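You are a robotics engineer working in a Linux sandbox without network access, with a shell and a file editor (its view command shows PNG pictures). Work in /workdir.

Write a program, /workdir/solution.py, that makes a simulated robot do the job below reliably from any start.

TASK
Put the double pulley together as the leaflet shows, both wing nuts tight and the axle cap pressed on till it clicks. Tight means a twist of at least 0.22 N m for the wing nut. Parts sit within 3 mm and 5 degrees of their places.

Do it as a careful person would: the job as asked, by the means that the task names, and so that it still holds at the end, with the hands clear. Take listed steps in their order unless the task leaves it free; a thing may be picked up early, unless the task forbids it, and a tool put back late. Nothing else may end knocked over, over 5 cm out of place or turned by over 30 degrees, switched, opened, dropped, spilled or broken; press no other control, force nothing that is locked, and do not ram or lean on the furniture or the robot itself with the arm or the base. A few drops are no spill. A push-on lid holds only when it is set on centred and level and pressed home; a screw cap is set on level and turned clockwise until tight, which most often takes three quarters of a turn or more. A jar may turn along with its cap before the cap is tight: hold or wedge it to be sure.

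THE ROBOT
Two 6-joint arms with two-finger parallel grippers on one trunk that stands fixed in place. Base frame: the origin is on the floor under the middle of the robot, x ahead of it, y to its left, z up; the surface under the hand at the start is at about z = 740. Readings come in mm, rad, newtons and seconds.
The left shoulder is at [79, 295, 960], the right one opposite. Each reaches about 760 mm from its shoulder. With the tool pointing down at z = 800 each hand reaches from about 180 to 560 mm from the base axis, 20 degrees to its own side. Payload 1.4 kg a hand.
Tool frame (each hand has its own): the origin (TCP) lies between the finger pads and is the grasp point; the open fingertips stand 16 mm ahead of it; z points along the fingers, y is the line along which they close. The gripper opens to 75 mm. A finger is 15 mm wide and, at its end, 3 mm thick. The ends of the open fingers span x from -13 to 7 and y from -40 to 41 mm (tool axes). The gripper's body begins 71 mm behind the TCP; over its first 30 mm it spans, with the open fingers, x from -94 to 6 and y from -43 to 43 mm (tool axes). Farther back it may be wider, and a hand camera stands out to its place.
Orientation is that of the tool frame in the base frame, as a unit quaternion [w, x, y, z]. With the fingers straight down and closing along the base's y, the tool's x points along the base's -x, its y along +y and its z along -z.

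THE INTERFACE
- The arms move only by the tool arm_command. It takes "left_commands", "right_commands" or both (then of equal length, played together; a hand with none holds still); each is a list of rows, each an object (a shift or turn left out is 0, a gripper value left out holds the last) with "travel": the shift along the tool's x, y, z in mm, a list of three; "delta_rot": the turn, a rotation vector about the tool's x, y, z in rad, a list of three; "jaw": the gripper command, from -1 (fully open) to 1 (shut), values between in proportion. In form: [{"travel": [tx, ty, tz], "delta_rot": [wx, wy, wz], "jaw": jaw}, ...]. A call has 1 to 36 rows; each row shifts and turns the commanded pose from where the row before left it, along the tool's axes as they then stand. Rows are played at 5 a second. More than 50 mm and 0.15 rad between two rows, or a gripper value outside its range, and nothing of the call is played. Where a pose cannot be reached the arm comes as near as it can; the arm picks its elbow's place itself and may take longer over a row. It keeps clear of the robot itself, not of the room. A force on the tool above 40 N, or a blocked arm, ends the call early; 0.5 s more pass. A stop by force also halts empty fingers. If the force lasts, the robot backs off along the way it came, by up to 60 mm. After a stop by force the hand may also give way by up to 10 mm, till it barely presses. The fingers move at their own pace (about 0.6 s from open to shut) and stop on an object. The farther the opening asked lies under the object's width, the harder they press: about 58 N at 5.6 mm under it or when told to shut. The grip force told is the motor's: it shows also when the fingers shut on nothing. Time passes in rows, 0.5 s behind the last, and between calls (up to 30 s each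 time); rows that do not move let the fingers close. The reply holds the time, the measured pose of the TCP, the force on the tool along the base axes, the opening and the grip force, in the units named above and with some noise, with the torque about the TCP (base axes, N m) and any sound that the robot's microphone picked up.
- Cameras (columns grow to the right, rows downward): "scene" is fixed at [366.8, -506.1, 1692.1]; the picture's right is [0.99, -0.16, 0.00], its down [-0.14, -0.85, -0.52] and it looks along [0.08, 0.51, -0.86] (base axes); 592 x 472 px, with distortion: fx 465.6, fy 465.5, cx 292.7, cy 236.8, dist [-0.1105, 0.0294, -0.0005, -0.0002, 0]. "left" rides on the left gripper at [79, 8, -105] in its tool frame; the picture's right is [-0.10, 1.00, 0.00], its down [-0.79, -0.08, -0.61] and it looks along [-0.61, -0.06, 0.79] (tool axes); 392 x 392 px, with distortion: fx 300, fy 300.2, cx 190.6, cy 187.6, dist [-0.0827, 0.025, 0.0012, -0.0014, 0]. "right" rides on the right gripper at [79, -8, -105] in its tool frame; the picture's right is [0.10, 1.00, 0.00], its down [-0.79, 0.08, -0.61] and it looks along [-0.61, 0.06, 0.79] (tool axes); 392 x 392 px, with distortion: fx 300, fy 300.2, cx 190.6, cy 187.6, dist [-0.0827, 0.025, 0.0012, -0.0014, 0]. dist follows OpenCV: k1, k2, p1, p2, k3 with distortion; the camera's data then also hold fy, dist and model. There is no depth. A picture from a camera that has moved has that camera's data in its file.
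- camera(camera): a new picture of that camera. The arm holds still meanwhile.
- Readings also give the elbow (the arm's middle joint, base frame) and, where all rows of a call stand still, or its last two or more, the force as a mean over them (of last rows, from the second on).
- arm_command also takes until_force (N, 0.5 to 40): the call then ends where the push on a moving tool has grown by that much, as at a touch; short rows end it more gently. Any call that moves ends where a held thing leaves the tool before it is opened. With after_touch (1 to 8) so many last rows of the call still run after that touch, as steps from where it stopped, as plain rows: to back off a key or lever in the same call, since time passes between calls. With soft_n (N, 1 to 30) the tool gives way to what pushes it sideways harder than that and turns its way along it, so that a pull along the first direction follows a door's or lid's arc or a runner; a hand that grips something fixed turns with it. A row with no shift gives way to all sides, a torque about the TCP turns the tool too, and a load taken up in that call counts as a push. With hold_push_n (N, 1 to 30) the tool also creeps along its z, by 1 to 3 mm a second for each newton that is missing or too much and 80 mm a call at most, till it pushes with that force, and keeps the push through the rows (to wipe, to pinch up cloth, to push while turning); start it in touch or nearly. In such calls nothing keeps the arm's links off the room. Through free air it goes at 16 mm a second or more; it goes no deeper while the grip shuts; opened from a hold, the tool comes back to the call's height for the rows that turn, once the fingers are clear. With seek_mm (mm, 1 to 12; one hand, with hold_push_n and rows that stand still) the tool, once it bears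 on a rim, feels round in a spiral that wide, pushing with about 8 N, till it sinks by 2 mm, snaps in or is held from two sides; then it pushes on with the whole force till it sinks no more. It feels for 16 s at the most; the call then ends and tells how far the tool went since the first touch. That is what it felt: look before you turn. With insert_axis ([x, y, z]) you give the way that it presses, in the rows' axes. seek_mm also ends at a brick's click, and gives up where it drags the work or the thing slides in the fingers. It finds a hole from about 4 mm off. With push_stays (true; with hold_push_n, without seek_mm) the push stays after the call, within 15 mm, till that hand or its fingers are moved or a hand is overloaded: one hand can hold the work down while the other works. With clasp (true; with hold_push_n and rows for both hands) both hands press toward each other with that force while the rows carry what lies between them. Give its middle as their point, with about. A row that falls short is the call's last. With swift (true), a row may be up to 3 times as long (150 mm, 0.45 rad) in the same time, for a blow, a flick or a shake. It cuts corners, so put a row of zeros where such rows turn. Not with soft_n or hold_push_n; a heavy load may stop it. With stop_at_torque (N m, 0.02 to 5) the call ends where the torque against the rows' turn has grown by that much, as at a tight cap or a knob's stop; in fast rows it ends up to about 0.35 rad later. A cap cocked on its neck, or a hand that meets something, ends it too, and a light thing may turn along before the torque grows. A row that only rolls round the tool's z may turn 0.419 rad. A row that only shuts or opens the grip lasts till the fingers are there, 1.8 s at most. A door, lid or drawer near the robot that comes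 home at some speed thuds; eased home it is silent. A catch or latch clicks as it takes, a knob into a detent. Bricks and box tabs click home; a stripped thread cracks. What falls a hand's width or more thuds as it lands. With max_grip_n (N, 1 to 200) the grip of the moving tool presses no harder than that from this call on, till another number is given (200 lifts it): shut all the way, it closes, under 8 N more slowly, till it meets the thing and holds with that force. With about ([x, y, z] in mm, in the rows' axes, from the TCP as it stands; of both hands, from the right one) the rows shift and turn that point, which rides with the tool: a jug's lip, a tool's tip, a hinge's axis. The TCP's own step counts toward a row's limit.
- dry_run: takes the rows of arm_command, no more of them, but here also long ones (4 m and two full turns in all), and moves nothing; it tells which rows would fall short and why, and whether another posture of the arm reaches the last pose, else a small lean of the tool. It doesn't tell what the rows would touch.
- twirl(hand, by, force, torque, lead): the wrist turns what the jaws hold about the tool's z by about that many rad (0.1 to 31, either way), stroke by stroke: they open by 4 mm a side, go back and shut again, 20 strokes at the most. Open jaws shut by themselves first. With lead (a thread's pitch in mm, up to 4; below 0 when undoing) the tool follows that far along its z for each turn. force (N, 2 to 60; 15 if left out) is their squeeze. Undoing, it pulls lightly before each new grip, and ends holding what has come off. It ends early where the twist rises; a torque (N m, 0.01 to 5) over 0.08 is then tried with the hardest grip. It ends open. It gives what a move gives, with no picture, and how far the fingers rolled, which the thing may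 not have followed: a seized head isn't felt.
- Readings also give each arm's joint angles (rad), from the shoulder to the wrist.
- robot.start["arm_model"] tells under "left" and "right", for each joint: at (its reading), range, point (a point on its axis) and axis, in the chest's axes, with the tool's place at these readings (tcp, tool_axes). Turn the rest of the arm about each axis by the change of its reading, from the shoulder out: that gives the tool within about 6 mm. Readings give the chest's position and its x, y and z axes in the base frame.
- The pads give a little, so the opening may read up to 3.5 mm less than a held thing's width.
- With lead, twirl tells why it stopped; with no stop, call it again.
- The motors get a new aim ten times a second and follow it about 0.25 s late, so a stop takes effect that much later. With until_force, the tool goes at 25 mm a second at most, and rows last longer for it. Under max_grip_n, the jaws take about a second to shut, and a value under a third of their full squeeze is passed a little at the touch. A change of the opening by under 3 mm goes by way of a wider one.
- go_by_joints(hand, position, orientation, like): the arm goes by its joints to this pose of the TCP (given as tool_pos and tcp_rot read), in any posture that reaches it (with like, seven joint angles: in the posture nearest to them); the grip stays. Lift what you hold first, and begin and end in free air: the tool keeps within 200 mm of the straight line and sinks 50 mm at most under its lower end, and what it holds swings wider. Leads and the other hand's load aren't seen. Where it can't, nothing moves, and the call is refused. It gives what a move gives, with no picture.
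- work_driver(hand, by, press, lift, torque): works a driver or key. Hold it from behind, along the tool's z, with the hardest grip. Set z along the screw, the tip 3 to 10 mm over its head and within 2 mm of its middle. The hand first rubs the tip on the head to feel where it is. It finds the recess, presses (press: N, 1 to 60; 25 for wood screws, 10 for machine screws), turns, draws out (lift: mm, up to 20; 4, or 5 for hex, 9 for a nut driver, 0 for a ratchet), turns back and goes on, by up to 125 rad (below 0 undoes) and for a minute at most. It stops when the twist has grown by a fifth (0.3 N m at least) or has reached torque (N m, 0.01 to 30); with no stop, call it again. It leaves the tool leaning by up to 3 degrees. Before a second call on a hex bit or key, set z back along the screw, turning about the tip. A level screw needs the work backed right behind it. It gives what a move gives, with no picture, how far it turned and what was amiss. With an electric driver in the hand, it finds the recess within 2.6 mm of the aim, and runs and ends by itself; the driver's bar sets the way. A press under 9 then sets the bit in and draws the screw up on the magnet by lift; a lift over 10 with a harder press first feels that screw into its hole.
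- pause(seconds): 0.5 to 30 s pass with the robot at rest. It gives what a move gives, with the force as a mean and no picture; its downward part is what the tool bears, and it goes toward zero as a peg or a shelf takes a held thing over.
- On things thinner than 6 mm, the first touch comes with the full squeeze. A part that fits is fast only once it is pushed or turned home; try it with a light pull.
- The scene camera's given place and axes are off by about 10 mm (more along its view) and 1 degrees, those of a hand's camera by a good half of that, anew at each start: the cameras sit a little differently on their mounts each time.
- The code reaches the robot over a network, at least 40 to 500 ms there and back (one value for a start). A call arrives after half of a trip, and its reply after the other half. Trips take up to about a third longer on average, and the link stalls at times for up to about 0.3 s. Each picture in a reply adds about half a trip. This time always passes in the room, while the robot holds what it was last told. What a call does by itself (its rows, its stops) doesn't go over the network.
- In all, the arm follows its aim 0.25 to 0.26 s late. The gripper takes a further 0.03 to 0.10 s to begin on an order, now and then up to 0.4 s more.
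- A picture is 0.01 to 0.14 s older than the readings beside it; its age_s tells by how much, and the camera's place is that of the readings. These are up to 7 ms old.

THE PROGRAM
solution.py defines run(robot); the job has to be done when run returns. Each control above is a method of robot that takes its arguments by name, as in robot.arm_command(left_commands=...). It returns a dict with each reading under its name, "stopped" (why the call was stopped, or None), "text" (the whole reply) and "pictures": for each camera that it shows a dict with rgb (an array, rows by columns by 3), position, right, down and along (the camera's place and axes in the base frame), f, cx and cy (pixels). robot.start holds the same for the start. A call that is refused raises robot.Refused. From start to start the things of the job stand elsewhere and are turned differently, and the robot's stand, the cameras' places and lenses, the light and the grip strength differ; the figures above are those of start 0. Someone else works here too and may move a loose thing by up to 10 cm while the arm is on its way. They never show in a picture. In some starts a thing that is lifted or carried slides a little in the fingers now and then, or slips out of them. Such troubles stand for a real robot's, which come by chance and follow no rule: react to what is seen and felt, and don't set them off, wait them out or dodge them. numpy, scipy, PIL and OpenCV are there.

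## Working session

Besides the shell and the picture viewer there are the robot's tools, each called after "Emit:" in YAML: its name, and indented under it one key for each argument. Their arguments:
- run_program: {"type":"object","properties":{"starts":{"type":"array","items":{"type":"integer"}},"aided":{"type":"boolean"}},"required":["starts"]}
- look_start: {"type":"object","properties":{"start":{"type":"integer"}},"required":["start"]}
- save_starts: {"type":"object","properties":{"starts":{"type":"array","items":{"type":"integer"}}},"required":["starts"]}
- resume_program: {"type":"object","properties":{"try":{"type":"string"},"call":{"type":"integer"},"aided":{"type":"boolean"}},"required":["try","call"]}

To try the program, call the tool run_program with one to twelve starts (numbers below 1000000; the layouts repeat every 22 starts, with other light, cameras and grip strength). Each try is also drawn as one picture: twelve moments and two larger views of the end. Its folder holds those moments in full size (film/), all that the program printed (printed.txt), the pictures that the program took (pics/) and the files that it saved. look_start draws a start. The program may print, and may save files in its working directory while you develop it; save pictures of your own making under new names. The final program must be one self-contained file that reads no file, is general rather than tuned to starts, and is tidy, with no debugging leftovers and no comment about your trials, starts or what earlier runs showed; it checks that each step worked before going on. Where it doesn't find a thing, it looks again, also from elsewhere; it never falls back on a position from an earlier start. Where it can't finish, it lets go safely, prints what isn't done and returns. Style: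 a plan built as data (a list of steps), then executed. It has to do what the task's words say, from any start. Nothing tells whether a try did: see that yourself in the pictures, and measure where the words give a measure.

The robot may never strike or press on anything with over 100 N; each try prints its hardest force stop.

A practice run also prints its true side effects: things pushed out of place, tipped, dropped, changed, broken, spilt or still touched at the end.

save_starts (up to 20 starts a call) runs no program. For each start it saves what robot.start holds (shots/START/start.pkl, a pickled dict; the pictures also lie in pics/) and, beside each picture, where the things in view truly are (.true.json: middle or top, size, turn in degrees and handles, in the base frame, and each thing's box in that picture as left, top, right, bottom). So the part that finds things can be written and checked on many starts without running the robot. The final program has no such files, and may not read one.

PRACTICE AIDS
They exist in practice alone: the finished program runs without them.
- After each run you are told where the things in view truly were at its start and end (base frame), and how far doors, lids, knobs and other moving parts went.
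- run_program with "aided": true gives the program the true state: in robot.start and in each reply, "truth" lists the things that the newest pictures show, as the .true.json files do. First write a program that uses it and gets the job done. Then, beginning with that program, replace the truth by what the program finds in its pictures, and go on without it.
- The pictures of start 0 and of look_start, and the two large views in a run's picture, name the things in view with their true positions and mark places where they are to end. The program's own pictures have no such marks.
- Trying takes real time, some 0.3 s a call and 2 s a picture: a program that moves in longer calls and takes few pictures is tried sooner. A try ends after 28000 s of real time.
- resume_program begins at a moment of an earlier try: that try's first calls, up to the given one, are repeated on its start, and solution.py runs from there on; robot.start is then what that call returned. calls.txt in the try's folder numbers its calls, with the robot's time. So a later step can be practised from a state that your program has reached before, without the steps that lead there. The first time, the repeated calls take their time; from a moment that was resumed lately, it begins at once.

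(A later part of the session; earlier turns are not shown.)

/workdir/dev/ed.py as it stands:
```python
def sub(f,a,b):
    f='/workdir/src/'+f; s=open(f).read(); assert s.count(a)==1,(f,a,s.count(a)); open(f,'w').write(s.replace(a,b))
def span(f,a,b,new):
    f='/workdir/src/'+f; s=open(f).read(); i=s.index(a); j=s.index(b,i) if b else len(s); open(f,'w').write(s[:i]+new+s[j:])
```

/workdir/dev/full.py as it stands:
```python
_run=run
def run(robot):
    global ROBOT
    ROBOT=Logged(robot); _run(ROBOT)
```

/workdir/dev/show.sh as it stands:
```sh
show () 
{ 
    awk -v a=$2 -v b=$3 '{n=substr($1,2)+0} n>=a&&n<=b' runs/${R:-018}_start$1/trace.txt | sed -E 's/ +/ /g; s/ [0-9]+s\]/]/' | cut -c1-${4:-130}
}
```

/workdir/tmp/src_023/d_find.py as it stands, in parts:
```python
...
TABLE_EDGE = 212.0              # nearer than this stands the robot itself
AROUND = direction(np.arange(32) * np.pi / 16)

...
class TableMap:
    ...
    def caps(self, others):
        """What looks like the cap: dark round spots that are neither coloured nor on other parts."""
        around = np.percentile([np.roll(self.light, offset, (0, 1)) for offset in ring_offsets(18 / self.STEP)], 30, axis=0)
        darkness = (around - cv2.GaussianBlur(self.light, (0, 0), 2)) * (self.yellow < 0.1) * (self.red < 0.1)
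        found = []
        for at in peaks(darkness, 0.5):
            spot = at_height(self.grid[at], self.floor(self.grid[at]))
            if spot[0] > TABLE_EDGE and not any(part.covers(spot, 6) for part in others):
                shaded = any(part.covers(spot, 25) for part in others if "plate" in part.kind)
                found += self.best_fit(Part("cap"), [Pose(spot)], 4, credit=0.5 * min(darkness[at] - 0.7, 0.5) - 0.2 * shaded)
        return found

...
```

```bash
cd /workdir; . dev/show.sh; R=023 show 49 405 418 330 | cut -c1-330; grep SURVEY runs/023_start49/trace.txt | sed -E 's/ +/ /g' | cut -c1-200; echo; cat runs/023_start55/printed.txt; grep SURVEY runs/023_start55/trace.txt | sed -E 's/ +/ /g' | cut -c1-620
```

```text
[405] r steer 3 [299.75 53.36 818.87] h-234.1 lag [-0.15 -0.73 2.38] F [ 0.5 -0.3 0.8] Mz 0.0 w 14.8 
[406] fit wing nut [300.53 52.34 802.85] 126.6 d [ 0.18 -0.24 0. ] 0.8 s=0.52 
[406] fit frame [300.97 4.32 738.8 ] -89.8 d [ 0.45 0.46 -1.2 ] 0.3 s=0.59 
[407] r steer 2 [300.15 53.9 810.11] h-234.6 lag [-0.22 -1.96 -0.29] F [-0.6 -0.1 0. ] Mz -0.03 w 14.8 
[408] r steer 2 [300.96 56.1 810.5 ] h-234.6 lag [ 0.48 -0.99 0.95] F [ 0.5 -0.9 0.3] Mz 0.02 w 14.8 
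[409] fit wing nut [301.73 55.03 794.81] 124.9 d [ 0.06 -0.08 0. ] -1.3 s=0.53 
[409] fit frame [300.95 4.02 739.2 ] -89.8 d [-0.02 -0.31 -0.8 ] 0.0 s=0.61 
[410] r steer 2 [300.79 56.22 808.77] h-233.8 lag [ 1.13 0.38 -0.86] F [ 1.6 2.1 -0.2] Mz -0.01 w 14.8 
[411] fit wing nut [301.58 55.6 792.8 ] 125.3 d [-0.06 0.08 0. ] -0.4 s=0.53 
[411] fit frame [301. 5.09 739.3 ] -89.8 d [ 0.05 1.07 -0.7 ] 0.0 s=0.59 
[412] r find_post 5 [300.38 54.93 803.9 ] h-233.9 lag [ 0.68 -0.8 3.73] F [0.8 0.2 1.5] Mz 0.0 w 14.8 
[413] r start_nut 20 [298.68 56.29 803.34] h-22.8 lag [-1.12 0.59 3.2 ] F [ 0.1 -0.3 1.6] Mz 0.02 w 14.8 
[414] r start_nut 2 [298.67 56.09 803.64] h-22.8 lag [-1.12 0.39 -0.5 ] F [-0.3 0.4 -1.8] Mz -0.02 w 14.8 
[415] r let_go 2 [298.64 55.39 802.66] h-23.3 lag [-1.12 -0.31 -1.5 ] F [ 0.8 0.9 -0.3] Mz 0.0 w 27.7 
[416] r let_go 4 [299.08 56.05 831.59] h-23.5 lag [-0.42 -0.21 -4.6 ] F [-0.5 -0.2 -0.4] Mz 0.0 w 27.7 
[417] fit frame [296.96 4.94 738.5 ] -96.2 d [-4.04 -0.15 -1.5 ] -6.3 s=0.28 
[417] fit frame [284.7 5.94 737. ] -99.4 d [ 0.76 0.98 -1.5 ] -4.3 s=0.33 WIDE
[417] PRINT Trying to start a wing nut on the first post: the frame is not where it was.
[417] TRUTH [('pulley fr', [285.0, 8.0], -105.0, [740.0, 792.0]), ('pulley wh', [286.0, 8.0], -100.0, [762.0, 775.0]), ('cheek pla', [285.0, 7.0], -105.0, [776.0, 780.0]), ('eye plate', [287.0, 14.0], -105.0, [758.0, 762.0]), ('brass spa', [272.0, -41.0], -84.0, [744.0, 758.0]), ('brass spa', [299.0, 56.0], 116.0, [762.0, 776.0]
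[417] free_hands
[418] r relax 2 [297.99 57.4 831.96] h-23.4 lag [-0.7 1.3 0.5] F [0.9 1.3 0.5] Mz -0.01 w 27.7 
[90 115s] SURVEY frame [356 178 740] -5 m0.52; eye plate [431 375 758] -78 m0.78; cheek plate [533 405 758] 103 m0.99; wheel [481 74 740] 0 m0.91; wing nut [ 465 -159 744] 108 m0.65; spacer [ 539 -245
[511 808s] SURVEY frame [285 7 740] -105 m0.45; wing nut [ 464 -159 744] 108 m0.64; cap [ 214 -581 740] 0 m0.33; cap [ 526 -315 740] 0 m0.80;

Trying to stand the frame between the arms: it slipped out of the right hand.
Trying to put the upper wheel on the axle: no wheel is to be seen.
The pulley is put together, its wing nuts are tight and its cap has clicked.
[90 130s] SURVEY frame [ 655 -129 740] 97 m0.47; eye plate [437 212 754] -85 m0.75; cheek plate [541 228 758] 95 m0.86; wing nut [ 406 -103 740] 84 m0.69; spacer [ 539 -117 740] 0 m0.96; spacer [ 334 -124 740] 0 m0.81; wheel [ 499 -267 744] 0 m0.83; spacer [ 485 -152 740] 0 m0.79; wing nut [ 409 -214 740] 156 m0.68; wheel [564 -27 740] 0 m0.89; spacer [ 411 -432 744] 0 m0.82; wing nut [383 101 744] 144 m0.41; cap [317 638 740] 0 m0.46; cap [399 191 744] 0 m0.11; cap [475 206 744] 0 m0.25; cap [ 557 -174 740] 0 m0.66; cap [577 217 744] 0 m0.35;
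[212 336s] SURVEY frame [584 -94 740] 93 m0.38; eye plate [437 213 758] -85 m0.83; cheek plate [541 229 758] -85 m0.95; wing nut [ 406 -102 740] 84 m0.68; wing nut [ 409 -213 740] 156 m0.68; wing nut [561 -21 740] 84 m0.55; spacer [ 485 -152 740] 0 m0.74; spacer [ 430 -159 740] 0 m0.76; spacer [ 539 -117 740] 0 m0.94; wheel [ 499 -268 744] 0 m0.93; spacer [ 411 -434 744] 0 m0.83; wing nut [379 101 744] 132 m0.41; cap [321 635 740] 0 m0.49; cap [398 193 744] 0 m0.15; cap [ 405 -229 740] 0 m0.26; cap [ 417 -226 740] 0 m0.28; cap [478 208 744] 0 m0.19; cap [551 -56 740] 0 m0.28; cap [ 557 -175 740] 0 m0.63; cap [565
[510 836s] SURVEY frame [297 -3 739] 96 m0.47; cheek plate [541 229 758] -85 m0.91; wing nut [ 405 -101 740] 84 m0.60; wing nut [ 409 -214 740] 156 m0.64; wheel [559 -20 740] 0 m0.72; cap [323 635 740] 0 m0.47; cap [399 191 744] 0 m0.30; cap [394 245 744] 0 m0.28; cap [458 640 740] 0 m0.41; cap [510 640 740] 0 m0.63; cap [ 555 -173 740] 0 m0.64; cap [562 268 744] 0 m0.19; cap [577 210 744] 0 m0.31;
```

```bash
cd /workdir && cat > /tmp/e.py <<'E'
exec(open('dev/ed.py').read())
sub('d_find.py','''            if spot[0] > TABLE_EDGE and not any''','''            if spot[0] > TABLE_EDGE and abs(spot[1]) < TABLE_HALF and not any''')
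sub('d_find.py','''AROUND = ''','''TABLE_HALF = 610.0              # to each side
AROUND = ''')
E
python /tmp/e.py && dev/mk.sh dev/full.py && grep -c TABLE_HALF solution.py && rm -rf tmp/src_035 && cp -r src tmp/src_035; cat dev/sum.py
```

```text
2
import sys,glob,re
for d in sorted(glob.glob(f'/workdir/runs/{sys.argv[1]}_*'),key=lambda d:int(d.split('start')[-1])):
    T=open(d+'/trace.txt').read().split('\n'); taps=[]; real=''
    for l in T:
        if '] find_post' in l: taps.append(0)
        if '] line_up' in l and taps: taps[-1]+=1
        m=re.search(r'real (\d+)',l); real=m.group(1) if m else real
    print('==',d.split('/')[-1],T[-2][:14],'real',real,'taps',*taps,'| heard',*[re.sub(r".*heard: ([a-z, ]+).*",r'\1',l) for l in T if 'heard' in l])
    for l in T:
        if 'PRINT' in l: print('   ',l[:210].replace('PRINT ',''))
    p=open(d+'/printed.txt').read()
    if 'Traceback' in p: print(p[-500:])
```

Emit:
run_program:
  starts: [62,63,64,65,66,67,68,69,70,71,72,73]

```text
start 62: the program ran to its end; ended at 1716 s after 742 calls; force stops 0; side effects: none; picture: runs/035_start62/film.png
truly, at the start (base frame, mm): pulley frame middle [317.0, 7.0, 766.0], turned 54.0 degrees; pulley wheel middle [433.0, -222.0, 750.0], turned -166.0 degrees; cheek plate middle [559.0, 391.0, 760.0], turned -84.0 degrees; eye plate middle [455.0, 382.0, 760.0], turned -84.0 degrees; brass spacer middle [335.0, -268.0, 747.0], turned -29.0 degrees; brass spacer middle [611.0, -219.0, 751.0], turned -73.0 degrees; pulley wheel middle [676.0, -230.0, 746.0], turned -51.0 degrees; brass spacer middle [657.0, -22.0, 747.0], turned 42.0 degrees; brass spacer middle [685.0, -81.0, 747.0], turned -77.0 degrees; wing nut middle [389.0, 131.0, 750.0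], turned 44.0 degrees; wing nut middle [411.0, -371.0, 750.0], turned -111.0 degrees; axle cap middle [571.0, -60.0, 747.0], turned 9.0 degrees; plate tray middle [510.0, 382.0, 749.0], turned -84.0 degrees; wheel tray middle [518.0, -197.0, 747.0], turned -90.0 degrees
truly, at the end (base frame, mm): pulley frame middle [300.0, 0.0, 766.0], turned 87.0 degrees; cheek plate middle [300.0, -1.0, 778.0], turned 88.0 degrees; eye plate middle [300.0, 7.0, 760.0], turned -92.0 degrees; wing nut middle [298.0, -50.0, 790.0], turned -132.0 degrees; wing nut middle [302.0, 50.0, 790.0], turned 146.0 degrees; axle cap middle [300.0, 0.0, 788.0], turned -70.0 degrees; plate tray middle [510.0, 382.0, 749.0], turned -84.0 degrees; wheel tray middle [518.0, -197.0, 747.0], turned -90.0 degrees
Trying to start a wing nut on the first post: the wing nut is not where it was.
The pulley is put together, its wing nuts are tight and its cap has clicked.

start 63: the program ran to its end; ended at 1304 s after 685 calls; force stops 0; side effects: none; picture: runs/035_start63/film.png
truly, at the start (base frame, mm): pulley frame middle [417.0, -25.0, 766.0], turned -143.0 degrees; pulley wheel middle [716.0, -312.0, 746.0], turned 27.0 degrees; cheek plate middle [567.0, 210.0, 760.0], turned -101.0 degrees; eye plate middle [464.0, 232.0, 760.0], turned -101.0 degrees; brass spacer middle [650.0, -54.0, 747.0], turned -66.0 degrees; brass spacer middle [435.0, -125.0, 747.0], turned -158.0 degrees; pulley wheel middle [479.0, -206.0, 750.0], turned -114.0 degrees; brass spacer middle [379.0, -315.0, 747.0], turned 162.0 degrees; brass spacer middle [603.0, 12.0, 747.0], turned 11.0 degrees; wing nut middle [657.0, -10.0, 750.0], turned -149.0 degrees; wing nut middle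 [415.0, -382.0, 754.0], turned -172.0 degrees; axle cap middle [647.0, -441.0, 747.0], turned 129.0 degrees; plate tray middle [517.0, 216.0, 749.0], turned -101.0 degrees; wheel tray middle [518.0, -297.0, 747.0], turned -90.0 degrees
truly, at the end (base frame, mm): pulley frame middle [298.0, 0.0, 766.0], turned -90.0 degrees; pulley wheel middle [298.0, 0.0, 768.0], turned 28.0 degrees; cheek plate middle [298.0, 0.0, 778.0], turned -90.0 degrees; eye plate middle [298.0, -7.0, 760.0], turned 90.0 degrees; brass spacer middle [298.0, 50.0, 769.0], turned -85.0 degrees; pulley wheel middle [298.0, 0.0, 750.0], turned 35.0 degrees; wing nut middle [298.0, -50.0, 790.0], turned 143.0 degrees; wing nut middle [298.0, 50.0, 790.0], turned 143.0 degrees; axle cap middle [298.0, 0.0, 788.0], turned 179.0 degrees; wheel tray middle [521.0, -295.0, 747.0], turned -91.0 degrees; plate tray middle [517.0, 216.0, 749.0], turned -101.0 degrees
The pulley is put together, its wing nuts are tight and its cap has clicked.

start 64: the program ran to its end; ended at 1440 s after 838 calls; force stops 0; side effects: none; picture: runs/035_start64/film.png
truly, at the start (base frame, mm): pulley frame middle [524.0, -67.0, 766.0], turned -171.0 degrees; pulley wheel middle [458.0, -340.0, 750.0], turned 169.0 degrees; cheek plate middle [532.0, 179.0, 760.0], turned -99.0 degrees; eye plate middle [429.0, 196.0, 760.0], turned -99.0 degrees; brass spacer middle [303.0, -373.0, 747.0], turned -178.0 degrees; brass spacer middle [623.0, -202.0, 747.0], turned 35.0 degrees; pulley wheel middle [471.0, -170.0, 746.0], turned -43.0 degrees; brass spacer middle [519.0, -264.0, 751.0], turned 161.0 degrees; brass spacer middle [418.0, -410.0, 751.0], turned -113.0 degrees; wing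 nut middle [571.0, 11.0, 750.0], turned 159.0 degrees; wing nut middle [283.0, -288.0, 750.0], turned 20.0 degrees; axle cap middle [400.0, -120.0, 747.0], turned 164.0 degrees; plate tray middle [482.0, 183.0, 749.0], turned -99.0 degrees; wheel tray middle [522.0, -360.0, 747.0], turned -89.0 degrees
truly, at the end (base frame, mm): pulley frame middle [292.0, -5.0, 766.0], turned 83.0 degrees; cheek plate middle [292.0, -4.0, 778.0], turned -97.0 degrees; eye plate middle [291.0, -12.0, 760.0], turned 83.0 degrees; wing nut middle [286.0, -54.0, 790.0], turned -72.0 degrees; axle cap middle [292.0, -5.0, 789.0], turned 127.0 degrees; blue tray middle [413.0, 733.0, 755.0], turned -90.0 degrees; wheel tray middle [523.0, -355.0, 747.0], turned -90.0 degrees; plate tray middle [483.0, 183.0, 749.0], turned -99.0 degrees
Trying to put a lower spacer on the second post: it slipped out of the right hand.
Trying to tighten the second wing nut: it slipped out of the right hand.
The pulley is put together, its wing nuts are tight and its cap has clicked.

start 65: the program ran to its end; ended at 1280 s after 644 calls; force stops 0; side effects: none; picture: runs/035_start65/film.png
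truly, at the start (base frame, mm): pulley frame middle [580.0, 42.0, 766.0], turned 177.0 degrees; pulley wheel middle [605.0, -100.0, 746.0], turned 89.0 degrees; cheek plate middle [559.0, 282.0, 760.0], turned -90.0 degrees; eye plate middle [454.0, 283.0, 760.0], turned -90.0 degrees; brass spacer middle [518.0, -189.0, 751.0], turned 176.0 degrees; brass spacer middle [461.0, -27.0, 747.0], turned 26.0 degrees; pulley wheel middle [452.0, -479.0, 746.0], turned 55.0 degrees; brass spacer middle [455.0, -90.0, 747.0], turned 76.0 degrees; brass spacer middle [406.0, -261.0, 751.0], turned 13.0 degrees; wing nut middle [336.0, -320.0, 750.0], turned -117.0 degrees; wing nut middle [352.0, -172.0, 750.0], turned 175.0 degrees; axle cap middle [372.0, 15.0, 747.0], turned -82.0 degrees; wheel tray middle [518.0, -297.0, 747.0], turned -90.0 degrees; plate tray middle [509.0, 278.0, 749.0], turned -90.0 degrees
truly, at the end (base frame, mm): pulley frame middle [302.0, 0.0, 766.0], turned 88.0 degrees; pulley wheel middle [302.0, 0.0, 750.0], turned 177.0 degrees; cheek plate middle [302.0, 0.0, 778.0], turned -92.0 degrees; eye plate middle [302.0, 7.0, 760.0], turned -92.0 degrees; pulley wheel middle [302.0, 0.0, 768.0], turned 82.0 degrees; wing nut middle [300.0, -50.0, 790.0], turned 130.0 degrees; wing nut middle [304.0, 50.0, 790.0], turned 180.0 degrees; axle cap middle [302.0, 0.0, 788.0], turned -44.0 degrees; wheel tray middle [518.0, -297.0, 747.0], turned -90.0 degrees; plate tray middle [509.0, 277.0, 749.0], turned -90.0 degrees
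The pulley is put together, its wing nuts are tight and its cap has clicked.

start 66: the program ran to its end; ended at 1241 s after 624 calls; force stops 0; side effects: none; picture: runs/035_start66/film.png
truly, at the start (base frame, mm): pulley frame middle [412.0, 30.0, 766.0], turned -177.0 degrees; pulley wheel middle [523.0, -76.0, 750.0], turned 42.0 degrees; cheek plate middle [552.0, 435.0, 760.0], turned -102.0 degrees; eye plate middle [450.0, 458.0, 760.0], turned -102.0 degrees; brass spacer middle [403.0, -255.0, 751.0], turned 84.0 degrees; brass spacer middle [536.0, 76.0, 747.0], turned -2.0 degrees; pulley wheel middle [436.0, -58.0, 750.0], turned -102.0 degrees; brass spacer middle [727.0, -213.0, 747.0], turned 64.0 degrees; brass spacer middle [429.0, -331.0, 747.0], turned -45.0 degrees; wing nut middle [522.0, 9.0, 750.0], turned -27.0 degrees; wing nut middle [420.0, -130.0, 754.0], turned -161.0 degrees; axle cap middle [585.0, 237.0, 747.0], turned -179.0 degrees; wheel tray middle [518.0, -147.0, 747.0], turned -90.0 degrees; plate tray middle [502.0, 441.0, 749.0], turned -102.0 degrees
truly, at the end (base frame, mm): pulley frame middle [304.0, 0.0, 766.0], turned -96.0 degrees; pulley wheel middle [304.0, 0.0, 768.0], turned -23.0 degrees; cheek plate middle [305.0, 0.0, 778.0], turned 84.0 degrees; eye plate middle [304.0, -8.0, 760.0], turned 84.0 degrees; pulley wheel middle [304.0, 0.0, 750.0], turned -120.0 degrees; wing nut middle [310.0, 49.0, 790.0], turned -146.0 degrees; wing nut middle [299.0, -50.0, 790.0], turned 138.0 degrees; axle cap middle [305.0, 0.0, 789.0], turned -84.0 degrees; plate tray middle [502.0, 441.0, 749.0], turned -102.0 degrees
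The pulley is put together, its wing nuts are tight and its cap has clicked.

start 67: the program ran to its end; ended at 1353 s after 691 calls; force stops 0; side effects: none; picture: runs/035_start67/film.png
truly, at the start (base frame, mm): pulley frame middle [430.0, 90.0, 766.0], turned -16.0 degrees; pulley wheel middle [360.0, -68.0, 746.0], turned 76.0 degrees; cheek plate middle [566.0, 341.0, 760.0], turned -69.0 degrees; eye plate middle [467.0, 305.0, 760.0], turned -69.0 degrees; brass spacer middle [426.0, -8.0, 747.0], turned -149.0 degrees; brass spacer middle [526.0, -82.0, 747.0], turned 0.0 degrees; pulley wheel middle [468.0, -173.0, 750.0], turned 87.0 degrees; brass spacer middle [419.0, -83.0, 747.0], turned 114.0 degrees; brass spacer middle [404.0, -260.0, 751.0], turned -174.0 degrees; wing nut middle [632.0, -41.0, 750.0], turned -44.0 degrees; wing nut middle [507.0, -399.0, 750.0], turned 8.0 degrees; axle cap middle [570.0, -182.0, 751.0], turned -141.0 degrees; wheel tray middle [518.0, -247.0, 747.0], turned -90.0 degrees; plate tray middle [521.0, 320.0, 749.0], turned -69.0 degrees
truly, at the end (base frame, mm): pulley frame middle [296.0, 3.0, 766.0], turned -92.0 degrees; cheek plate middle [295.0, 3.0, 778.0], turned 89.0 degrees; eye plate middle [296.0, 10.0, 760.0], turned -91.0 degrees; pulley wheel middle [295.0, 3.0, 768.0], turned 16.0 degrees; wing nut middle [297.0, 53.0, 790.0], turned -117.0 degrees; wing nut middle [294.0, -47.0, 790.0], turned -31.0 degrees; axle cap middle [296.0, 3.0, 788.0], turned -69.0 degrees; plate tray middle [521.0, 320.0, 749.0], turned -69.0 degrees; wheel tray middle [516.0, -247.0, 747.0], turned -90.0 degrees
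Trying to start a wing nut on the first post: the fingers did not close on the wing nut.
The pulley is put together, its wing nuts are tight and its cap has clicked.

start 68: the program ran to its end; ended at 1303 s after 647 calls; force stops 0; side effects: none; picture: runs/035_start68/film.png
truly, at the start (base frame, mm): pulley frame middle [390.0, 190.0, 766.0], turned -81.0 degrees; pulley wheel middle [436.0, -231.0, 750.0], turned -12.0 degrees; cheek plate middle [539.0, 439.0, 760.0], turned -92.0 degrees; eye plate middle [434.0, 444.0, 760.0], turned -92.0 degrees; brass spacer middle [622.0, -336.0, 747.0], turned -112.0 degrees; brass spacer middle [334.0, -159.0, 747.0], turned 28.0 degrees; pulley wheel middle [475.0, -356.0, 746.0], turned 119.0 degrees; brass spacer middle [629.0, 41.0, 747.0], turned -95.0 degrees; brass spacer middle [522.0, 61.0, 747.0], turned -158.0 degrees; wing nut middle [671.0, -72.0, 750.0], turned -108.0 degrees; wing nut middle [608.0, 106.0, 750.0], turned -118.0 degrees; axle cap middle [559.0, -188.0, 751.0], turned 16.0 degrees; plate tray middle [489.0, 437.0, 749.0], turned -92.0 degrees; wheel tray middle [518.0, -147.0, 747.0], turned -90.0 degrees
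truly, at the end (base frame, mm): pulley frame middle [307.0, -4.0, 766.0], turned -91.0 degrees; cheek plate middle [307.0, -4.0, 778.0], turned 89.0 degrees; eye plate middle [307.0, -12.0, 760.0], turned 89.0 degrees; wing nut middle [308.0, 46.0, 790.0], turned 137.0 degrees; wing nut middle [306.0, -54.0, 790.0], turned 49.0 degrees; axle cap middle [307.0, -4.0, 789.0], turned 98.0 degrees; plate tray middle [489.0, 437.0, 749.0], turned -92.0 degrees
The pulley is put together, its wing nuts are tight and its cap has clicked.

start 69: the program ran to its end; ended at 1246 s after 659 calls; force stops 0; side effects: none; picture: runs/035_start69/film.png
truly, at the start (base frame, mm): pulley frame middle [449.0, -83.0, 766.0], turned -1.0 degrees; pulley wheel middle [585.0, -316.0, 750.0], turned -71.0 degrees; cheek plate middle [538.0, 224.0, 760.0], turned -79.0 degrees; eye plate middle [435.0, 205.0, 760.0], turned -79.0 degrees; brass spacer middle [565.0, -512.0, 747.0], turned 127.0 degrees; brass spacer middle [678.0, -333.0, 747.0], turned -179.0 degrees; pulley wheel middle [577.0, -412.0, 750.0], turned 154.0 degrees; brass spacer middle [462.0, -250.0, 751.0], turned -96.0 degrees; brass spacer middle [373.0, -184.0, 747.0], turned -9.0 degrees; wing nut middle [665.0, 1.0, 750.0], turned 60.0 degrees; wing nut middle [518.0, -169.0, 750.0], turned 116.0 degrees; axle cap middle [616.0, -510.0, 747.0], turned 4.0 degrees; wheel tray middle [516.0, -342.0, 747.0], turned -89.0 degrees; plate tray middle [490.0, 210.0, 749.0], turned -79.0 degrees
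truly, at the end (base frame, mm): pulley frame middle [299.0, 7.0, 766.0], turned 89.0 degrees; pulley wheel middle [299.0, 7.0, 750.0], turned 128.0 degrees; cheek plate middle [299.0, 6.0, 778.0], turned -91.0 degrees; eye plate middle [299.0, 14.0, 760.0], turned -90.0 degrees; brass spacer middle [299.0, -43.0, 769.0], turned 154.0 degrees; pulley wheel middle [299.0, 7.0, 768.0], turned -98.0 degrees; wing nut middle [299.0, -43.0, 790.0], turned -43.0 degrees; wing nut middle [300.0, 57.0, 790.0], turned 151.0 degrees; axle cap middle [300.0, 6.0, 789.0], turned 23.0 degrees; blue tray middle [413.0, 733.0, 755.0], turned -90.0 degrees; wheel tray middle [519.0, -340.0, 747.0], turned -90.0 degrees; plate tray middle [490.0, 210.0, 749.0], turned -79.0 degrees
The pulley is put together, its wing nuts are tight and its cap has clicked.

start 70: the program ran to its end; ended at 1288 s after 660 calls; force stops 0; side effects: none; picture: runs/035_start70/film.png
truly, at the start (base frame, mm): pulley frame middle [425.0, 100.0, 766.0], turned 36.0 degrees; pulley wheel middle [409.0, -417.0, 746.0], turned -164.0 degrees; cheek plate middle [573.0, 341.0, 760.0], turned -77.0 degrees; eye plate middle [471.0, 319.0, 760.0], turned -77.0 degrees; brass spacer middle [299.0, -282.0, 747.0], turned 57.0 degrees; brass spacer middle [561.0, -13.0, 747.0], turned -53.0 degrees; pulley wheel middle [592.0, -265.0, 750.0], turned 165.0 degrees; brass spacer middle [485.0, -7.0, 747.0], turned 20.0 degrees; brass spacer middle [555.0, -156.0, 751.0], turned -10.0 degrees; wing nut middle [519.0, -95.0, 750.0], turned 58.0 degrees; wing nut middle [629.0, -9.0, 750.0], turned -64.0 degrees; axle cap middle [400.0, -155.0, 751.0], turned -104.0 degrees;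 wheel tray middle [518.0, -247.0, 747.0], turned -90.0 degrees; plate tray middle [525.0, 326.0, 749.0], turned -77.0 degrees
truly, at the end (base frame, mm): pulley frame middle [303.0, 0.0, 766.0], turned -91.0 degrees; pulley wheel middle [302.0, 0.0, 768.0], turned -144.0 degrees; cheek plate middle [303.0, 0.0, 778.0], turned -91.0 degrees; eye plate middle [303.0, 8.0, 760.0], turned -91.0 degrees; pulley wheel middle [302.0, 0.0, 750.0], turned -25.0 degrees; wing nut middle [302.0, -50.0, 790.0], turned -38.0 degrees; wing nut middle [303.0, 50.0, 790.0], turned -143.0 degrees; axle cap middle [303.0, 0.0, 789.0], turned -121.0 degrees; plate tray middle [526.0, 326.0, 749.0], turned -77.0 degrees; wheel tray middle [519.0, -247.0, 747.0], turned -90.0 degrees
The pulley is put together, its wing nuts are tight and its cap has clicked.

start 71: the program ran to its end; ended at 1223 s after 642 calls; force stops 0; side effects: none; picture: runs/035_start71/film.png
truly, at the start (base frame, mm): pulley frame middle [357.0, 177.0, 766.0], turned -5.0 degrees; pulley wheel middle [643.0, 194.0, 746.0], turned -97.0 degrees; cheek plate middle [535.0, 404.0, 760.0], turned -78.0 degrees; eye plate middle [432.0, 383.0, 760.0], turned -78.0 degrees; brass spacer middle [539.0, -246.0, 751.0], turned 13.0 degrees; brass spacer middle [645.0, 8.0, 747.0], turned 102.0 degrees; pulley wheel middle [481.0, 73.0, 746.0], turned 120.0 degrees; brass spacer middle [678.0, -139.0, 747.0], turned -64.0 degrees; brass spacer middle [235.0, -158.0, 747.0], turned -31.0 degrees; wing nut middle [334.0, 14.0, 750.0], turned 49.0 degrees; wing nut middle [465.0, -160.0, 754.0], turned 106.0 degrees; axle cap middle [525.0, -316.0, 747.0], turned -52.0 degrees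; plate tray middle [487.0, 389.0, 749.0], turned -78.0 degrees; wheel tray middle [518.0, -147.0, 747.0], turned -90.0 degrees
truly, at the end (base frame, mm): pulley frame middle [307.0, 2.0, 766.0], turned -94.0 degrees; pulley wheel middle [307.0, 2.0, 768.0], turned -89.0 degrees; cheek plate middle [308.0, 2.0, 778.0], turned -94.0 degrees; eye plate middle [308.0, 10.0, 760.0], turned -94.0 degrees; pulley wheel middle [307.0, 3.0, 750.0], turned 36.0 degrees; brass spacer middle [310.0, 52.0, 769.0], turned 87.0 degrees; wing nut middle [303.0, -48.0, 790.0], turned -38.0 degrees; wing nut middle [311.0, 52.0, 790.0], turned -35.0 degrees; axle cap middle [307.0, 2.0, 789.0], turned -56.0 degrees; plate tray middle [487.0, 389.0, 749.0], turned -78.0 degrees
The pulley is put together, its wing nuts are tight and its cap has clicked.

start 72: the program ran to its end; ended at 1384 s after 747 calls; force stops 0; side effects: none; picture: runs/035_start72/film.png
truly, at the start (base frame, mm): pulley frame middle [529.0, 136.0, 766.0], turned -19.0 degrees; pulley wheel middle [586.0, -205.0, 750.0], turned 91.0 degrees; cheek plate middle [558.0, 383.0, 760.0], turned -92.0 degrees; eye plate middle [453.0, 388.0, 760.0], turned -92.0 degrees; brass spacer middle [649.0, 27.0, 747.0], turned -43.0 degrees; brass spacer middle [640.0, 73.0, 747.0], turned 71.0 degrees; pulley wheel middle [410.0, 33.0, 746.0], turned 35.0 degrees; brass spacer middle [482.0, -407.0, 747.0], turned -122.0 degrees; brass spacer middle [684.0, -167.0, 747.0], turned 0.0 degrees; wing nut middle [359.0, 212.0, 750.0], turned -170.0 degrees; wing nut middle [441.0, -60.0, 750.0], turned -175.0 degrees; axle cap middle [696.0, -256.0, 747.0], turned 81.0 degrees; wheel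 tray middle [498.0, -215.0, 747.0], turned -87.0 degrees; plate tray middle [508.0, 381.0, 749.0], turned -92.0 degrees
truly, at the end (base frame, mm): pulley frame middle [301.0, -4.0, 766.0], turned -95.0 degrees; cheek plate middle [301.0, -4.0, 778.0], turned -94.0 degrees; eye plate middle [300.0, -12.0, 760.0], turned 86.0 degrees; brass spacer middle [304.0, 45.0, 769.0], turned -117.0 degrees; wing nut middle [297.0, -54.0, 790.0], turned 35.0 degrees; wing nut middle [305.0, 45.0, 790.0], turned 141.0 degrees; axle cap middle [301.0, -4.0, 788.0], turned 80.0 degrees; plate tray middle [508.0, 381.0, 749.0], turned -92.0 degrees; wheel tray middle [498.0, -215.0, 747.0], turned -87.0 degrees
Trying to start a wing nut on the first post: the wing nut is not where it was.
The pulley is put together, its wing nuts are tight and its cap has clicked.

start 73: the program ran to its end; ended at 1557 s after 854 calls; force stops 0; side effects: none; picture: runs/035_start73/film.png
truly, at the start (base frame, mm): pulley frame middle [417.0, 60.0, 766.0], turned 143.0 degrees; pulley wheel middle [642.0, 130.0, 746.0], turned 177.0 degrees; cheek plate middle [591.0, 380.0, 760.0], turned -91.0 degrees; eye plate middle [486.0, 383.0, 760.0], turned -91.0 degrees; brass spacer middle [430.0, -91.0, 747.0], turned -18.0 degrees; brass spacer middle [556.0, -300.0, 751.0], turned -63.0 degrees; pulley wheel middle [638.0, -247.0, 750.0], turned 180.0 degrees; brass spacer middle [590.0, -365.0, 747.0], turned 84.0 degrees; brass spacer middle [523.0, -184.0, 751.0], turned 112.0 degrees; wing nut middle [448.0, -361.0, 750.0], turned -38.0 degrees; wing nut middle [653.0, -389.0, 750.0], turned 112.0 degrees; axle cap middle [297.0, -114.0, 747.0], turned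 160.0 degrees; plate tray middle [541.0, 376.0, 749.0], turned -91.0 degrees
truly, at the end (base frame, mm): pulley frame middle [301.0, -1.0, 766.0], turned 84.0 degrees; pulley wheel middle [301.0, -1.0, 750.0], turned 83.0 degrees; cheek plate middle [301.0, -1.0, 778.0], turned -96.0 degrees; eye plate middle [301.0, 6.0, 760.0], turned -95.0 degrees; brass spacer middle [306.0, 48.0, 769.0], turned -4.0 degrees; pulley wheel middle [300.0, -2.0, 768.0], turned 163.0 degrees; wing nut middle [306.0, 48.0, 790.0], turned -10.0 degrees; wing nut middle [295.0, -51.0, 790.0], turned 127.0 degrees; axle cap middle [301.0, -1.0, 788.0], turned 112.0 degrees; plate tray middle [541.0, 376.0, 749.0], turned -91.0 degrees
Trying to put the upper wheel on the axle: no wheel is to be seen.
Trying to start a wing nut on the second post: it slipped out of the right hand.
The pulley is put together, its wing nuts are tight and its cap has clicked.
```

```bash
cd /workdir; python dev/sum.py 035; ls runs/035_start64 runs/035_start64/film | head -50 | tr '\n' ' '
```

```text
== 035_start62 [742 1716s] TR real 3223 taps 1 1 1 1 1 1 1 1 1 1 1 | heard snap
    [405 887s] Trying to start a wing nut on the first post: the wing nut is not where it was.
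    [742 1716s] The pulley is put together, its wing nuts are tight and its cap has clicked.
== 035_start63 [685 1304s] TR real 2875 taps 1 1 1 1 1 1 1 1 2 1 1 | heard snap
    [685 1304s] The pulley is put together, its wing nuts are tight and its cap has clicked.
== 035_start64 [838 1440s] TR real 3162 taps 1 0 1 1 1 1 1 1 1 1 3 1 | heard snap
    [145 252s] Trying to put a lower spacer on the second post: it slipped out of the right hand.
    [648 1169s] Trying to tighten the second wing nut: it slipped out of the right hand.
    [838 1440s] The pulley is put together, its wing nuts are tight and its cap has clicked.
== 035_start65 [644 1280s] TR real 2905 taps 1 1 1 1 1 1 1 1 1 2 1 | heard snap
    [644 1280s] The pulley is put together, its wing nuts are tight and its cap has clicked.
== 035_start66 [624 1241s] TR real 2758 taps 1 1 1 1 1 1 1 1 1 1 1 | heard snap
    [624 1241s] The pulley is put together, its wing nuts are tight and its cap has clicked.
== 035_start67 [691 1353s] TR real 2889 taps 1 1 1 1 1 1 1 1 1 1 1 | heard snap
    [361 663s] Trying to start a wing nut on the first post: the fingers did not close on the wing nut.
    [691 1353s] The pulley is put together, its wing nuts are tight and its cap has clicked.
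== 035_start68 [647 1303s] TR real 2914 taps 1 1 1 1 1 1 1 1 1 2 1 | heard snap
    [647 1303s] The pulley is put together, its wing nuts are tight and its cap has clicked.
== 035_start69 [659 1246s] TR real 2877 taps 1 1 2 1 1 1 1 1 2 1 1 | heard snap
    [659 1246s] The pulley is put together, its wing nuts are tight and its cap has clicked.
== 035_start70 [660 1288s] TR real 2987 taps 1 1 1 1 1 1 1 1 3 1 1 | heard snap
    [660 1288s] The pulley is put together, its wing nuts are tight and its cap has clicked.
== 035_start71 [642 1222s] TR real 2821 taps 1 1 1 1 1 1 1 1 1 1 1 | heard snap
    [642 1222s] The pulley is put together, its wing nuts are tight and its cap has clicked.
== 035_start72 [747 1384s] TR real 2893 taps 1 1 1 1 1 1 1 1 1 1 1 | heard snap
    [394 684s] Trying to start a wing nut on the first post: the wing nut is not where it was.
    [747 1384s] The pulley is put together, its wing nuts are tight and its cap has clicked.
== 035_start73 [854 1557s] TR real 3209 taps 1 1 1 1 1 1 1 1 1 0 1 1 | heard snap
    [344 606s] Trying to put the upper wheel on the axle: no wheel is to be seen.
    [566 989s] Trying to start a wing nut on the second post: it slipped out of the right hand.
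    [854 1557s] The pulley is put together, its wing nuts are tight and its cap has clicked.
runs/035_start64: calls.txt ck_109.pkl ck_134.pkl ck_239.pkl ck_263.pkl ck_287.pkl ck_315.pkl ck_362.pkl ck_392.pkl ck_420.pkl ck_444.pkl ck_486.pkl ck_537.pkl ck_598.pkl ck_745.pkl ck_792.pkl ck_817.pkl ck_836.pkl ck_90.pkl film film.png log.pkl ov pics printed.txt solution.py trace.txt  runs/035_start64/film: 00_0s.png 01_43s.png 02_83s.png 03_162s.png 04_228s.png 05_324s.png 06_508s.png 07_702s.png 08_935s.png 09_1096s.png 10_1287s.png 11_1440s.png 
```

View /workdir/runs/035_start64/film.png

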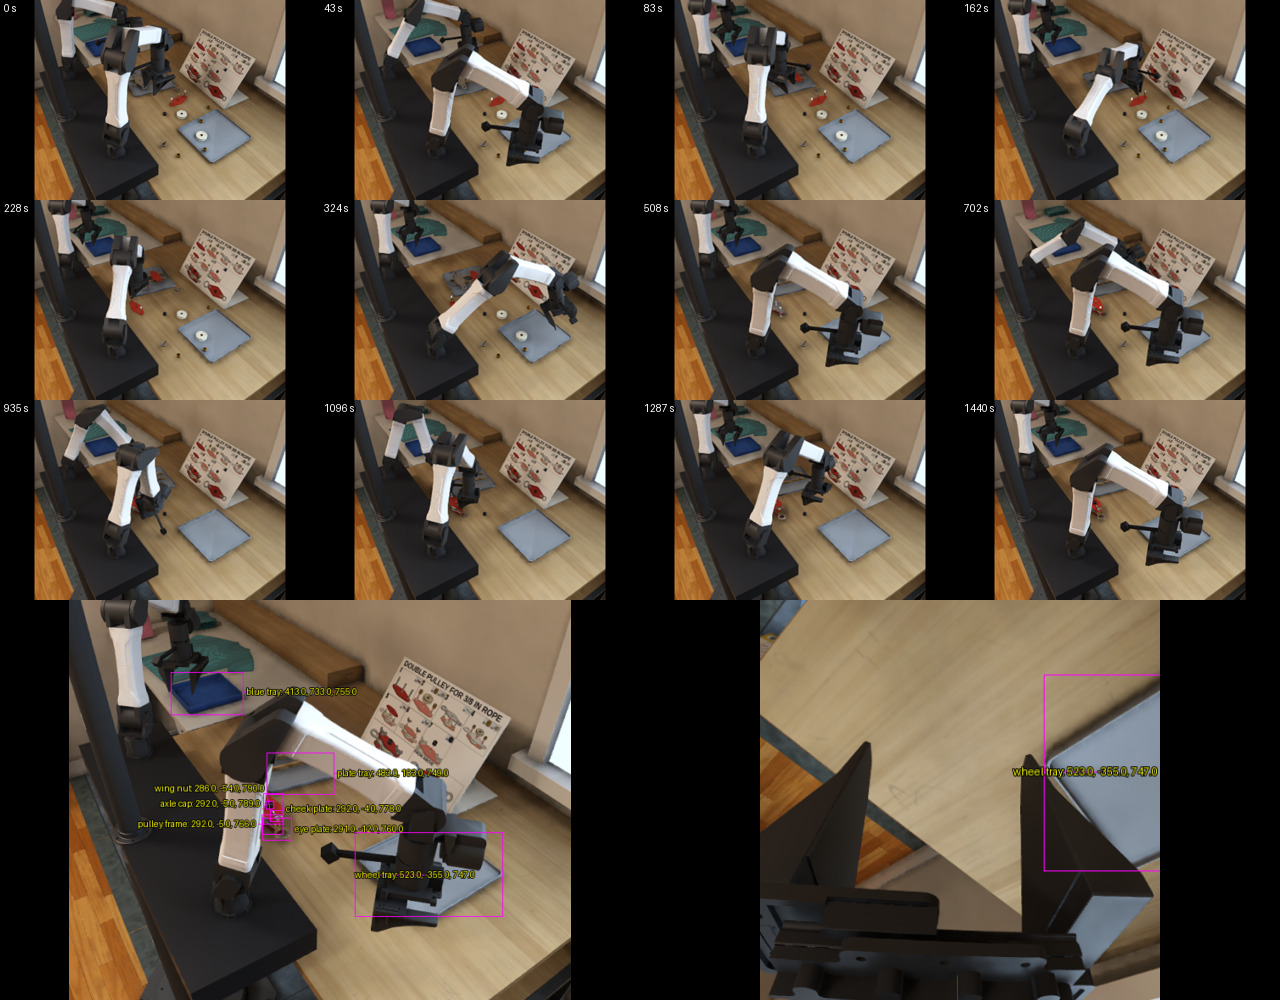

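```bash
cd /workdir && cat > dev/lastpic.py <<'E'
import sys,glob,cv2,numpy as np,os
I=[]
for d in sorted(glob.glob(f'/workdir/runs/{sys.argv[1]}_*'),key=lambda d:int(d.split('start')[-1])):
    f=max((p for p in glob.glob(d+'/pics/*.png') if 'scene' not in p),key=lambda p:int(os.path.basename(p).split('_')[0]))
    im=cv2.imread(f)[0:230,20:372].copy(); cv2.putText(im,d.split('start')[-1],(4,18),0,0.6,(0,255,255),2); I.append(im)
while len(I)%4: I.append(I[0]*0)
cv2.imwrite('/workdir/tmp/a.png',np.vstack([np.hstack(I[i:i+4]) for i in range(0,len(I),4)]))
E
python dev/lastpic.py 035; . dev/show.sh; R=035 show 64 636 652 170; R=035 show 64 134 147 170
```

```text
[636] r twist 13 [297.84 -52.22 800.9 ] h-223.7 lag [-3.72 -2.57 -2.15] F [ 0.3 0.3 -0.2] Mz 0.01 w 51.7 
[637] r twist 17 [297.45 -51.29 800.53] h-43.4 lag [-4.07 -1.62 -2.9 ] F [1.1 0.5 0.2] Mz 0.01 w 14.8 
[638] r twist 13 [298.43 -52.74 800.52] h-223.5 lag [-3.12 -3.07 -2.91] F [ 0.6 0.5 -0.9] Mz -0.03 w 51.7 
[639] r twist 17 [296.95 -51.29 800.4 ] h-43.1 lag [-4.56 -1.61 -3.63] F [0. 1. 0.4] Mz 0.03 w 14.8 
[640] r twist 13 [297.84 -52.21 801.5 ] h-223.5 lag [-3.72 -2.56 -2.54] F [0. 0.5 0.2] Mz 0.01 w 51.7 
[641] r twist 17 [297.55 -51.59 801.02] h-43.3 lag [-3.96 -1.91 -2.98] F [0.2 0.5 0.6] Mz 0.06 w 14.8 
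[642] r twist 13 [298.04 -53.94 800.32] h-223.6 lag [-3.52 -4.26 -3.69] F [ 0.6 1.1 -0.5] Mz -0.03 w 51.7 
[643] r twist 17 [293.07 -52.48 799.67] h-41.3 lag [-8.46 -2.8 -5.06] F [0. 0.4 0.2] Mz 0.19 w 13.9 
[644] r twist 13 [297.25 -52.85 801.14] h-221.7 lag [-4.31 -3.17 -3.64] F [ 0.8 0.8 -0.6] Mz 0.03 w 51.8 
[645] r twist 17 [295.53 -56.27 801.45] h-228.7 lag [0. 0. 0.] F [ 0.2 0.7 -0.9] Mz -0.05 w 13.9 stopped in row 4 (right hand): the torque grew by the amount asked; the c
[645] wring 0.8033504255077235 0.04
[646] r wring 2 [295.73 -56.56 801.24] h-229.0 lag [ 0.2 -0.3 -0.2] F [ 0.3 -0.9 0.2] Mz -0.02 w 13.9 
[647] r wring 2 [295.51 -56.85 801.09] h-232.2 lag [ 0. -0.6 -0.3] F [-1. -0.4 0. ] Mz 0.18 w 13.9 
[648] r wring 2 [290.54 -61.72 802.41] h-239.0 lag [0. 0. 0.] F [0.3 0.1 0.1] Mz 0.04 w 13.9 stopped in row 2 (left hand): the held thing left the tool; the commanded pos
[648] PRINT Trying to tighten the second wing nut: it slipped out of the right hand.
[648] TRUTH []
[648] free_hands
[649] l relax 2 [299.87 93.28 757.99] h-87.7 lag [ 2.2 5.9 -3. ] F [-0.3 0.3 -0.3] Mz 0.01 w 0.0 
[650] l free_hands 2 [299.57 93.2 758.16] h-87.8 lag [ 1.9 5.8 -2.8] F [-0.4 -0.1 0.5] Mz 0.0 w 12.1 
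[651] l rise 6 [298.84 97.34 845.63] h-87.1 lag [-0.97 4.08 -4.26] F [ 0.2 -0.5 -0.5] Mz 0.01 w 12.1 
[652] r relax 2 [290.54 -61.62 802.31] h-239.1 lag [ 0. 0.1 -0.1] F [-0.9 -0.5 0.1] Mz 0.03 w 13.9 
[134] fit frame [301.81 1.22 739.4 ] -89.4 d [ 0.45 0.53 -0.6 ] 0.9 s=0.59 
[134] sits s=0.59
[134] TRUTH []
[134] CHECKPOINT put a lower spacer on the first post True real 539
[134] STEP put a lower spacer on the second post
[134] pick_up spacer right held [ 0. 0. 16.] lean 0 cost 0.25
[135] r rise 5 [302.47 50.28 846.13] h4.3 lag [ 0.12 -0.21 -3.84] F [ 0.4 0.6 -0.3] Mz 0.0 w 27.4 
[137] r fly 26 [ 301.45 -373.57 788.82] h-17.1 lag [-0.31 -0.2 0.82] F [ 0.4 0.3 -0.5] Mz -0.01 w 34.4 
[138] fit spacer [ 300.63 -372.96 740. ] 0.0 d [-1.13 0.4 0. ] 0.0 s=0.74 
[139] r steer 3 [ 301.37 -373.06 772.66] h-17.0 lag [ 0.4 -0.29 1.41] F [0.1 0.1 0.4] Mz 0.0 w 34.4 
[140] r steer 3 [ 300.42 -373.4 760.41] h-16.5 lag [ 0.22 -0.74 -0.21] F [ 1.2 0.2 -1.3] Mz 0.02 w 34.4 
[141] r touch_down 3 [ 299.89 -373.38 757.91] h-16.4 lag [-0.28 -0.74 1.29] F [-0.1 1.6 0.7] Mz -0.01 w 34.4 
[142] r touch_down 3 [ 300.28 -373.57 756.52] h-16.5 lag [ 0.12 -0.94 3.89] F [-0.1 0.9 3.7] Mz 0.01 w 34.4 
[143] r pick_up 2 [ 300.58 -374.07 756.51] h-16.4 lag [ 0.42 -1.44 3.89] F [ 0.5 -0.7 3.8] Mz 0.02 w 13.9 
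[143] find_post spacer right held [ 0.3 0. 16. ] lean 0 cost 0.25 52.0
[144] r rise 7 [ 297.85 -373.22 848.54] h-16.5 lag [-2.74 0.87 -1.44] F [-0.5 0. 0.3] Mz 0.02 w 0.0 
[145] r fly 20 [ 298.95 -372.21 847.84] h-16.3 lag [0. 0. 0.] F [ 0.7 0.1 -0.2] Mz -0.01 w 0.0 stopped in row 2 (right hand): the held thing left the tool; the commanded 
[145] PRINT Trying to put a lower spacer on the second post: it slipped out of the right hand.
[145] TRUTH []
[145] free_hands
[146] r relax 2 [ 298.66 -372.02 847.83] h-16.3 lag [-0.3 0.2 0. ] F [ 0.3 -0.2 -0.3] Mz -0.03 w 0.0 
[147] r free_hands 2 [ 298.56 -371.72 847.83] h-16.3 lag [-0.4 0.5 0. ] F [ 0.4 -0.9 -1.1] Mz 0.02 w 12.1 
```

View /workdir/tmp/a.png

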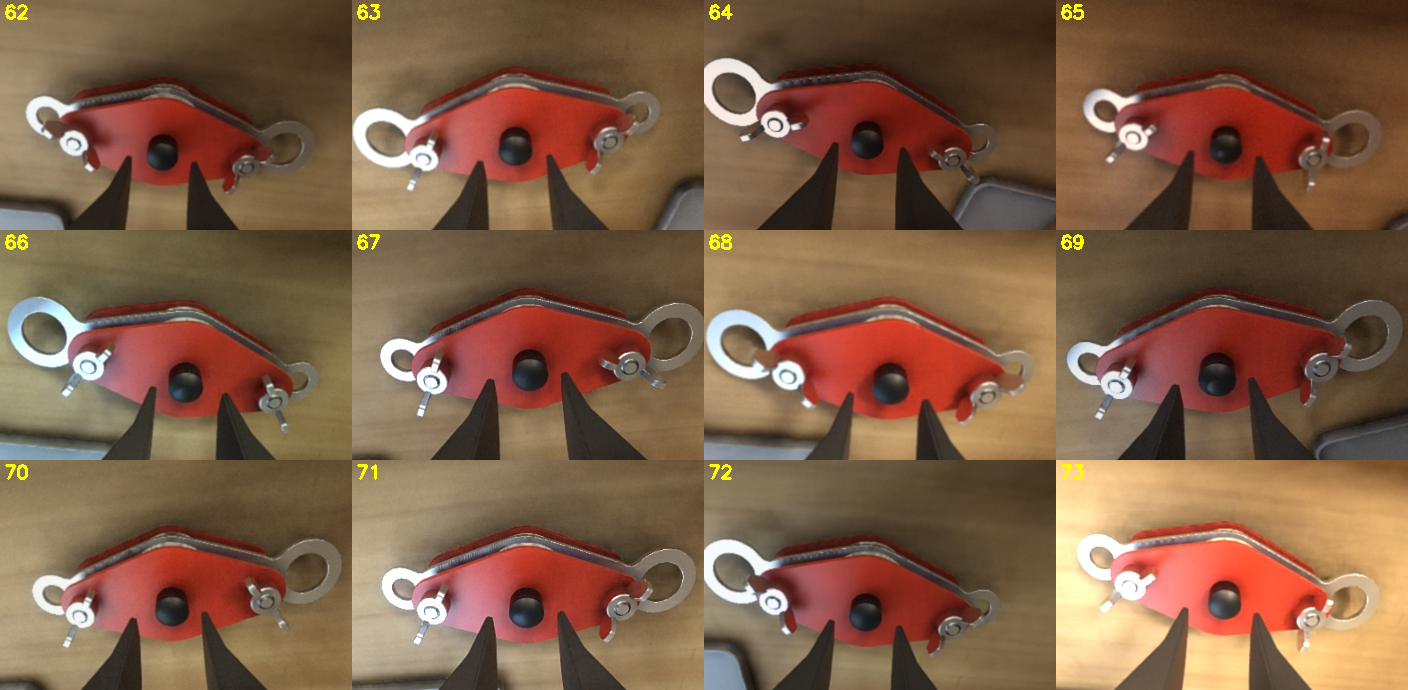

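```bash
cd /workdir && cat dev/wr.py | head -20; python dev/wr.py 035 2>&1 | cut -c1-220 | head -70
```

```text
import sys,glob,re
for d in sorted(glob.glob(f'/workdir/runs/{sys.argv[1]}_*'),key=lambda d:int(d.split('start')[-1])):
    out=''; n=0
    for l in open(d+'/trace.txt'):
        if 'STEP tighten' in l or 'STEP set the cap' in l:
            if out: print(d.split('start')[-1],out)
            out=''; n=0
        m=re.search(r' (twist|wring) +(\d+) .*h(\S+) .*Mz (\S+) w (\S+)(.*)',l)
        if m and m.group(1)=='twist' and float(m.group(5))<30:
            n+=1
            if 'stopped' in m.group(6): out+=f' |{n}:'
        if m and m.group(1)=='wring': out+=' %.0f'%(100*float(m.group(4)))
        if 'NUT' in l and out: out+=' N'+(re.findall(r'\d\d\.\d',l)+['-'])[0]
    if out: print(d.split('start')[-1],out)
62  |13: 0 21 28 26 27 27 32 34 N40.0
62  |13: -4 18 24 21 32 28 27 32 34 N40.0
63  |12: -1 21 22 26 27 44 30 31 37 4 24 29 53 31 35 N40.0
63  |13: -2 20 25 19 29 27 25 33 29 32 N40.0
64  |13: -2 19 27 23 34 37 N42.0
64  |14: -2 18 4 N40.0 1 20 17 9 9 |15: -6 18 24 28 27 31 39 32 33 44 57 N40.0
65  |13: 0 25 28 31 40 40 N40.0
65  |13: 2 19 31 23 25 28 33 2 23 27 29 35 32 N40.0
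66  |13: -7 23 24 25 27 30 31 30 7 29 31 36 34 N40.0
66  |12: 0 17 17 25 20 0 25 30 30 29 30 33 38 N40.0
67  |13: -5 19 27 27 26 25 30 33 33 N40.0
67  |13: -4 18 39 27 28 28 28 37 31 36 N40.0
68  |13: 0 17 27 24 24 26 28 32 36 N40.0
68  |13: -3 20 19 37 24 24 29 28 30 29 39 34 N40.0
69  |13: 0 19 25 25 28 29 38 33 N40.0
69  |12: -3 23 22 33 21 28 29 -3 26 32 34 N40.0
70  |12: 4 20 29 25 30 30 30 34 2 27 31 32 30 36 N40.0
70  |13: -2 21 27 25 37 23 25 7 38 26 29 31 31 36 33 N41.0
71  |13: 2 20 26 27 28 27 33 29 31 12 33 32 N40.0
71  |13: 0 16 28 27 28 30 31 33 30 34 N40.0
72  |13: 1 23 28 34 29 30 28 29 28 29 43 33 N41.0
72  |13: 1 21 36 25 31 31 29 26 29 33 35 N40.0
73  |13: 3 23 23 32 24 33 N42.0
73  |12: 1 22 24 34 30 24 26 3 25 31 31 30 36 32 N40.0
```

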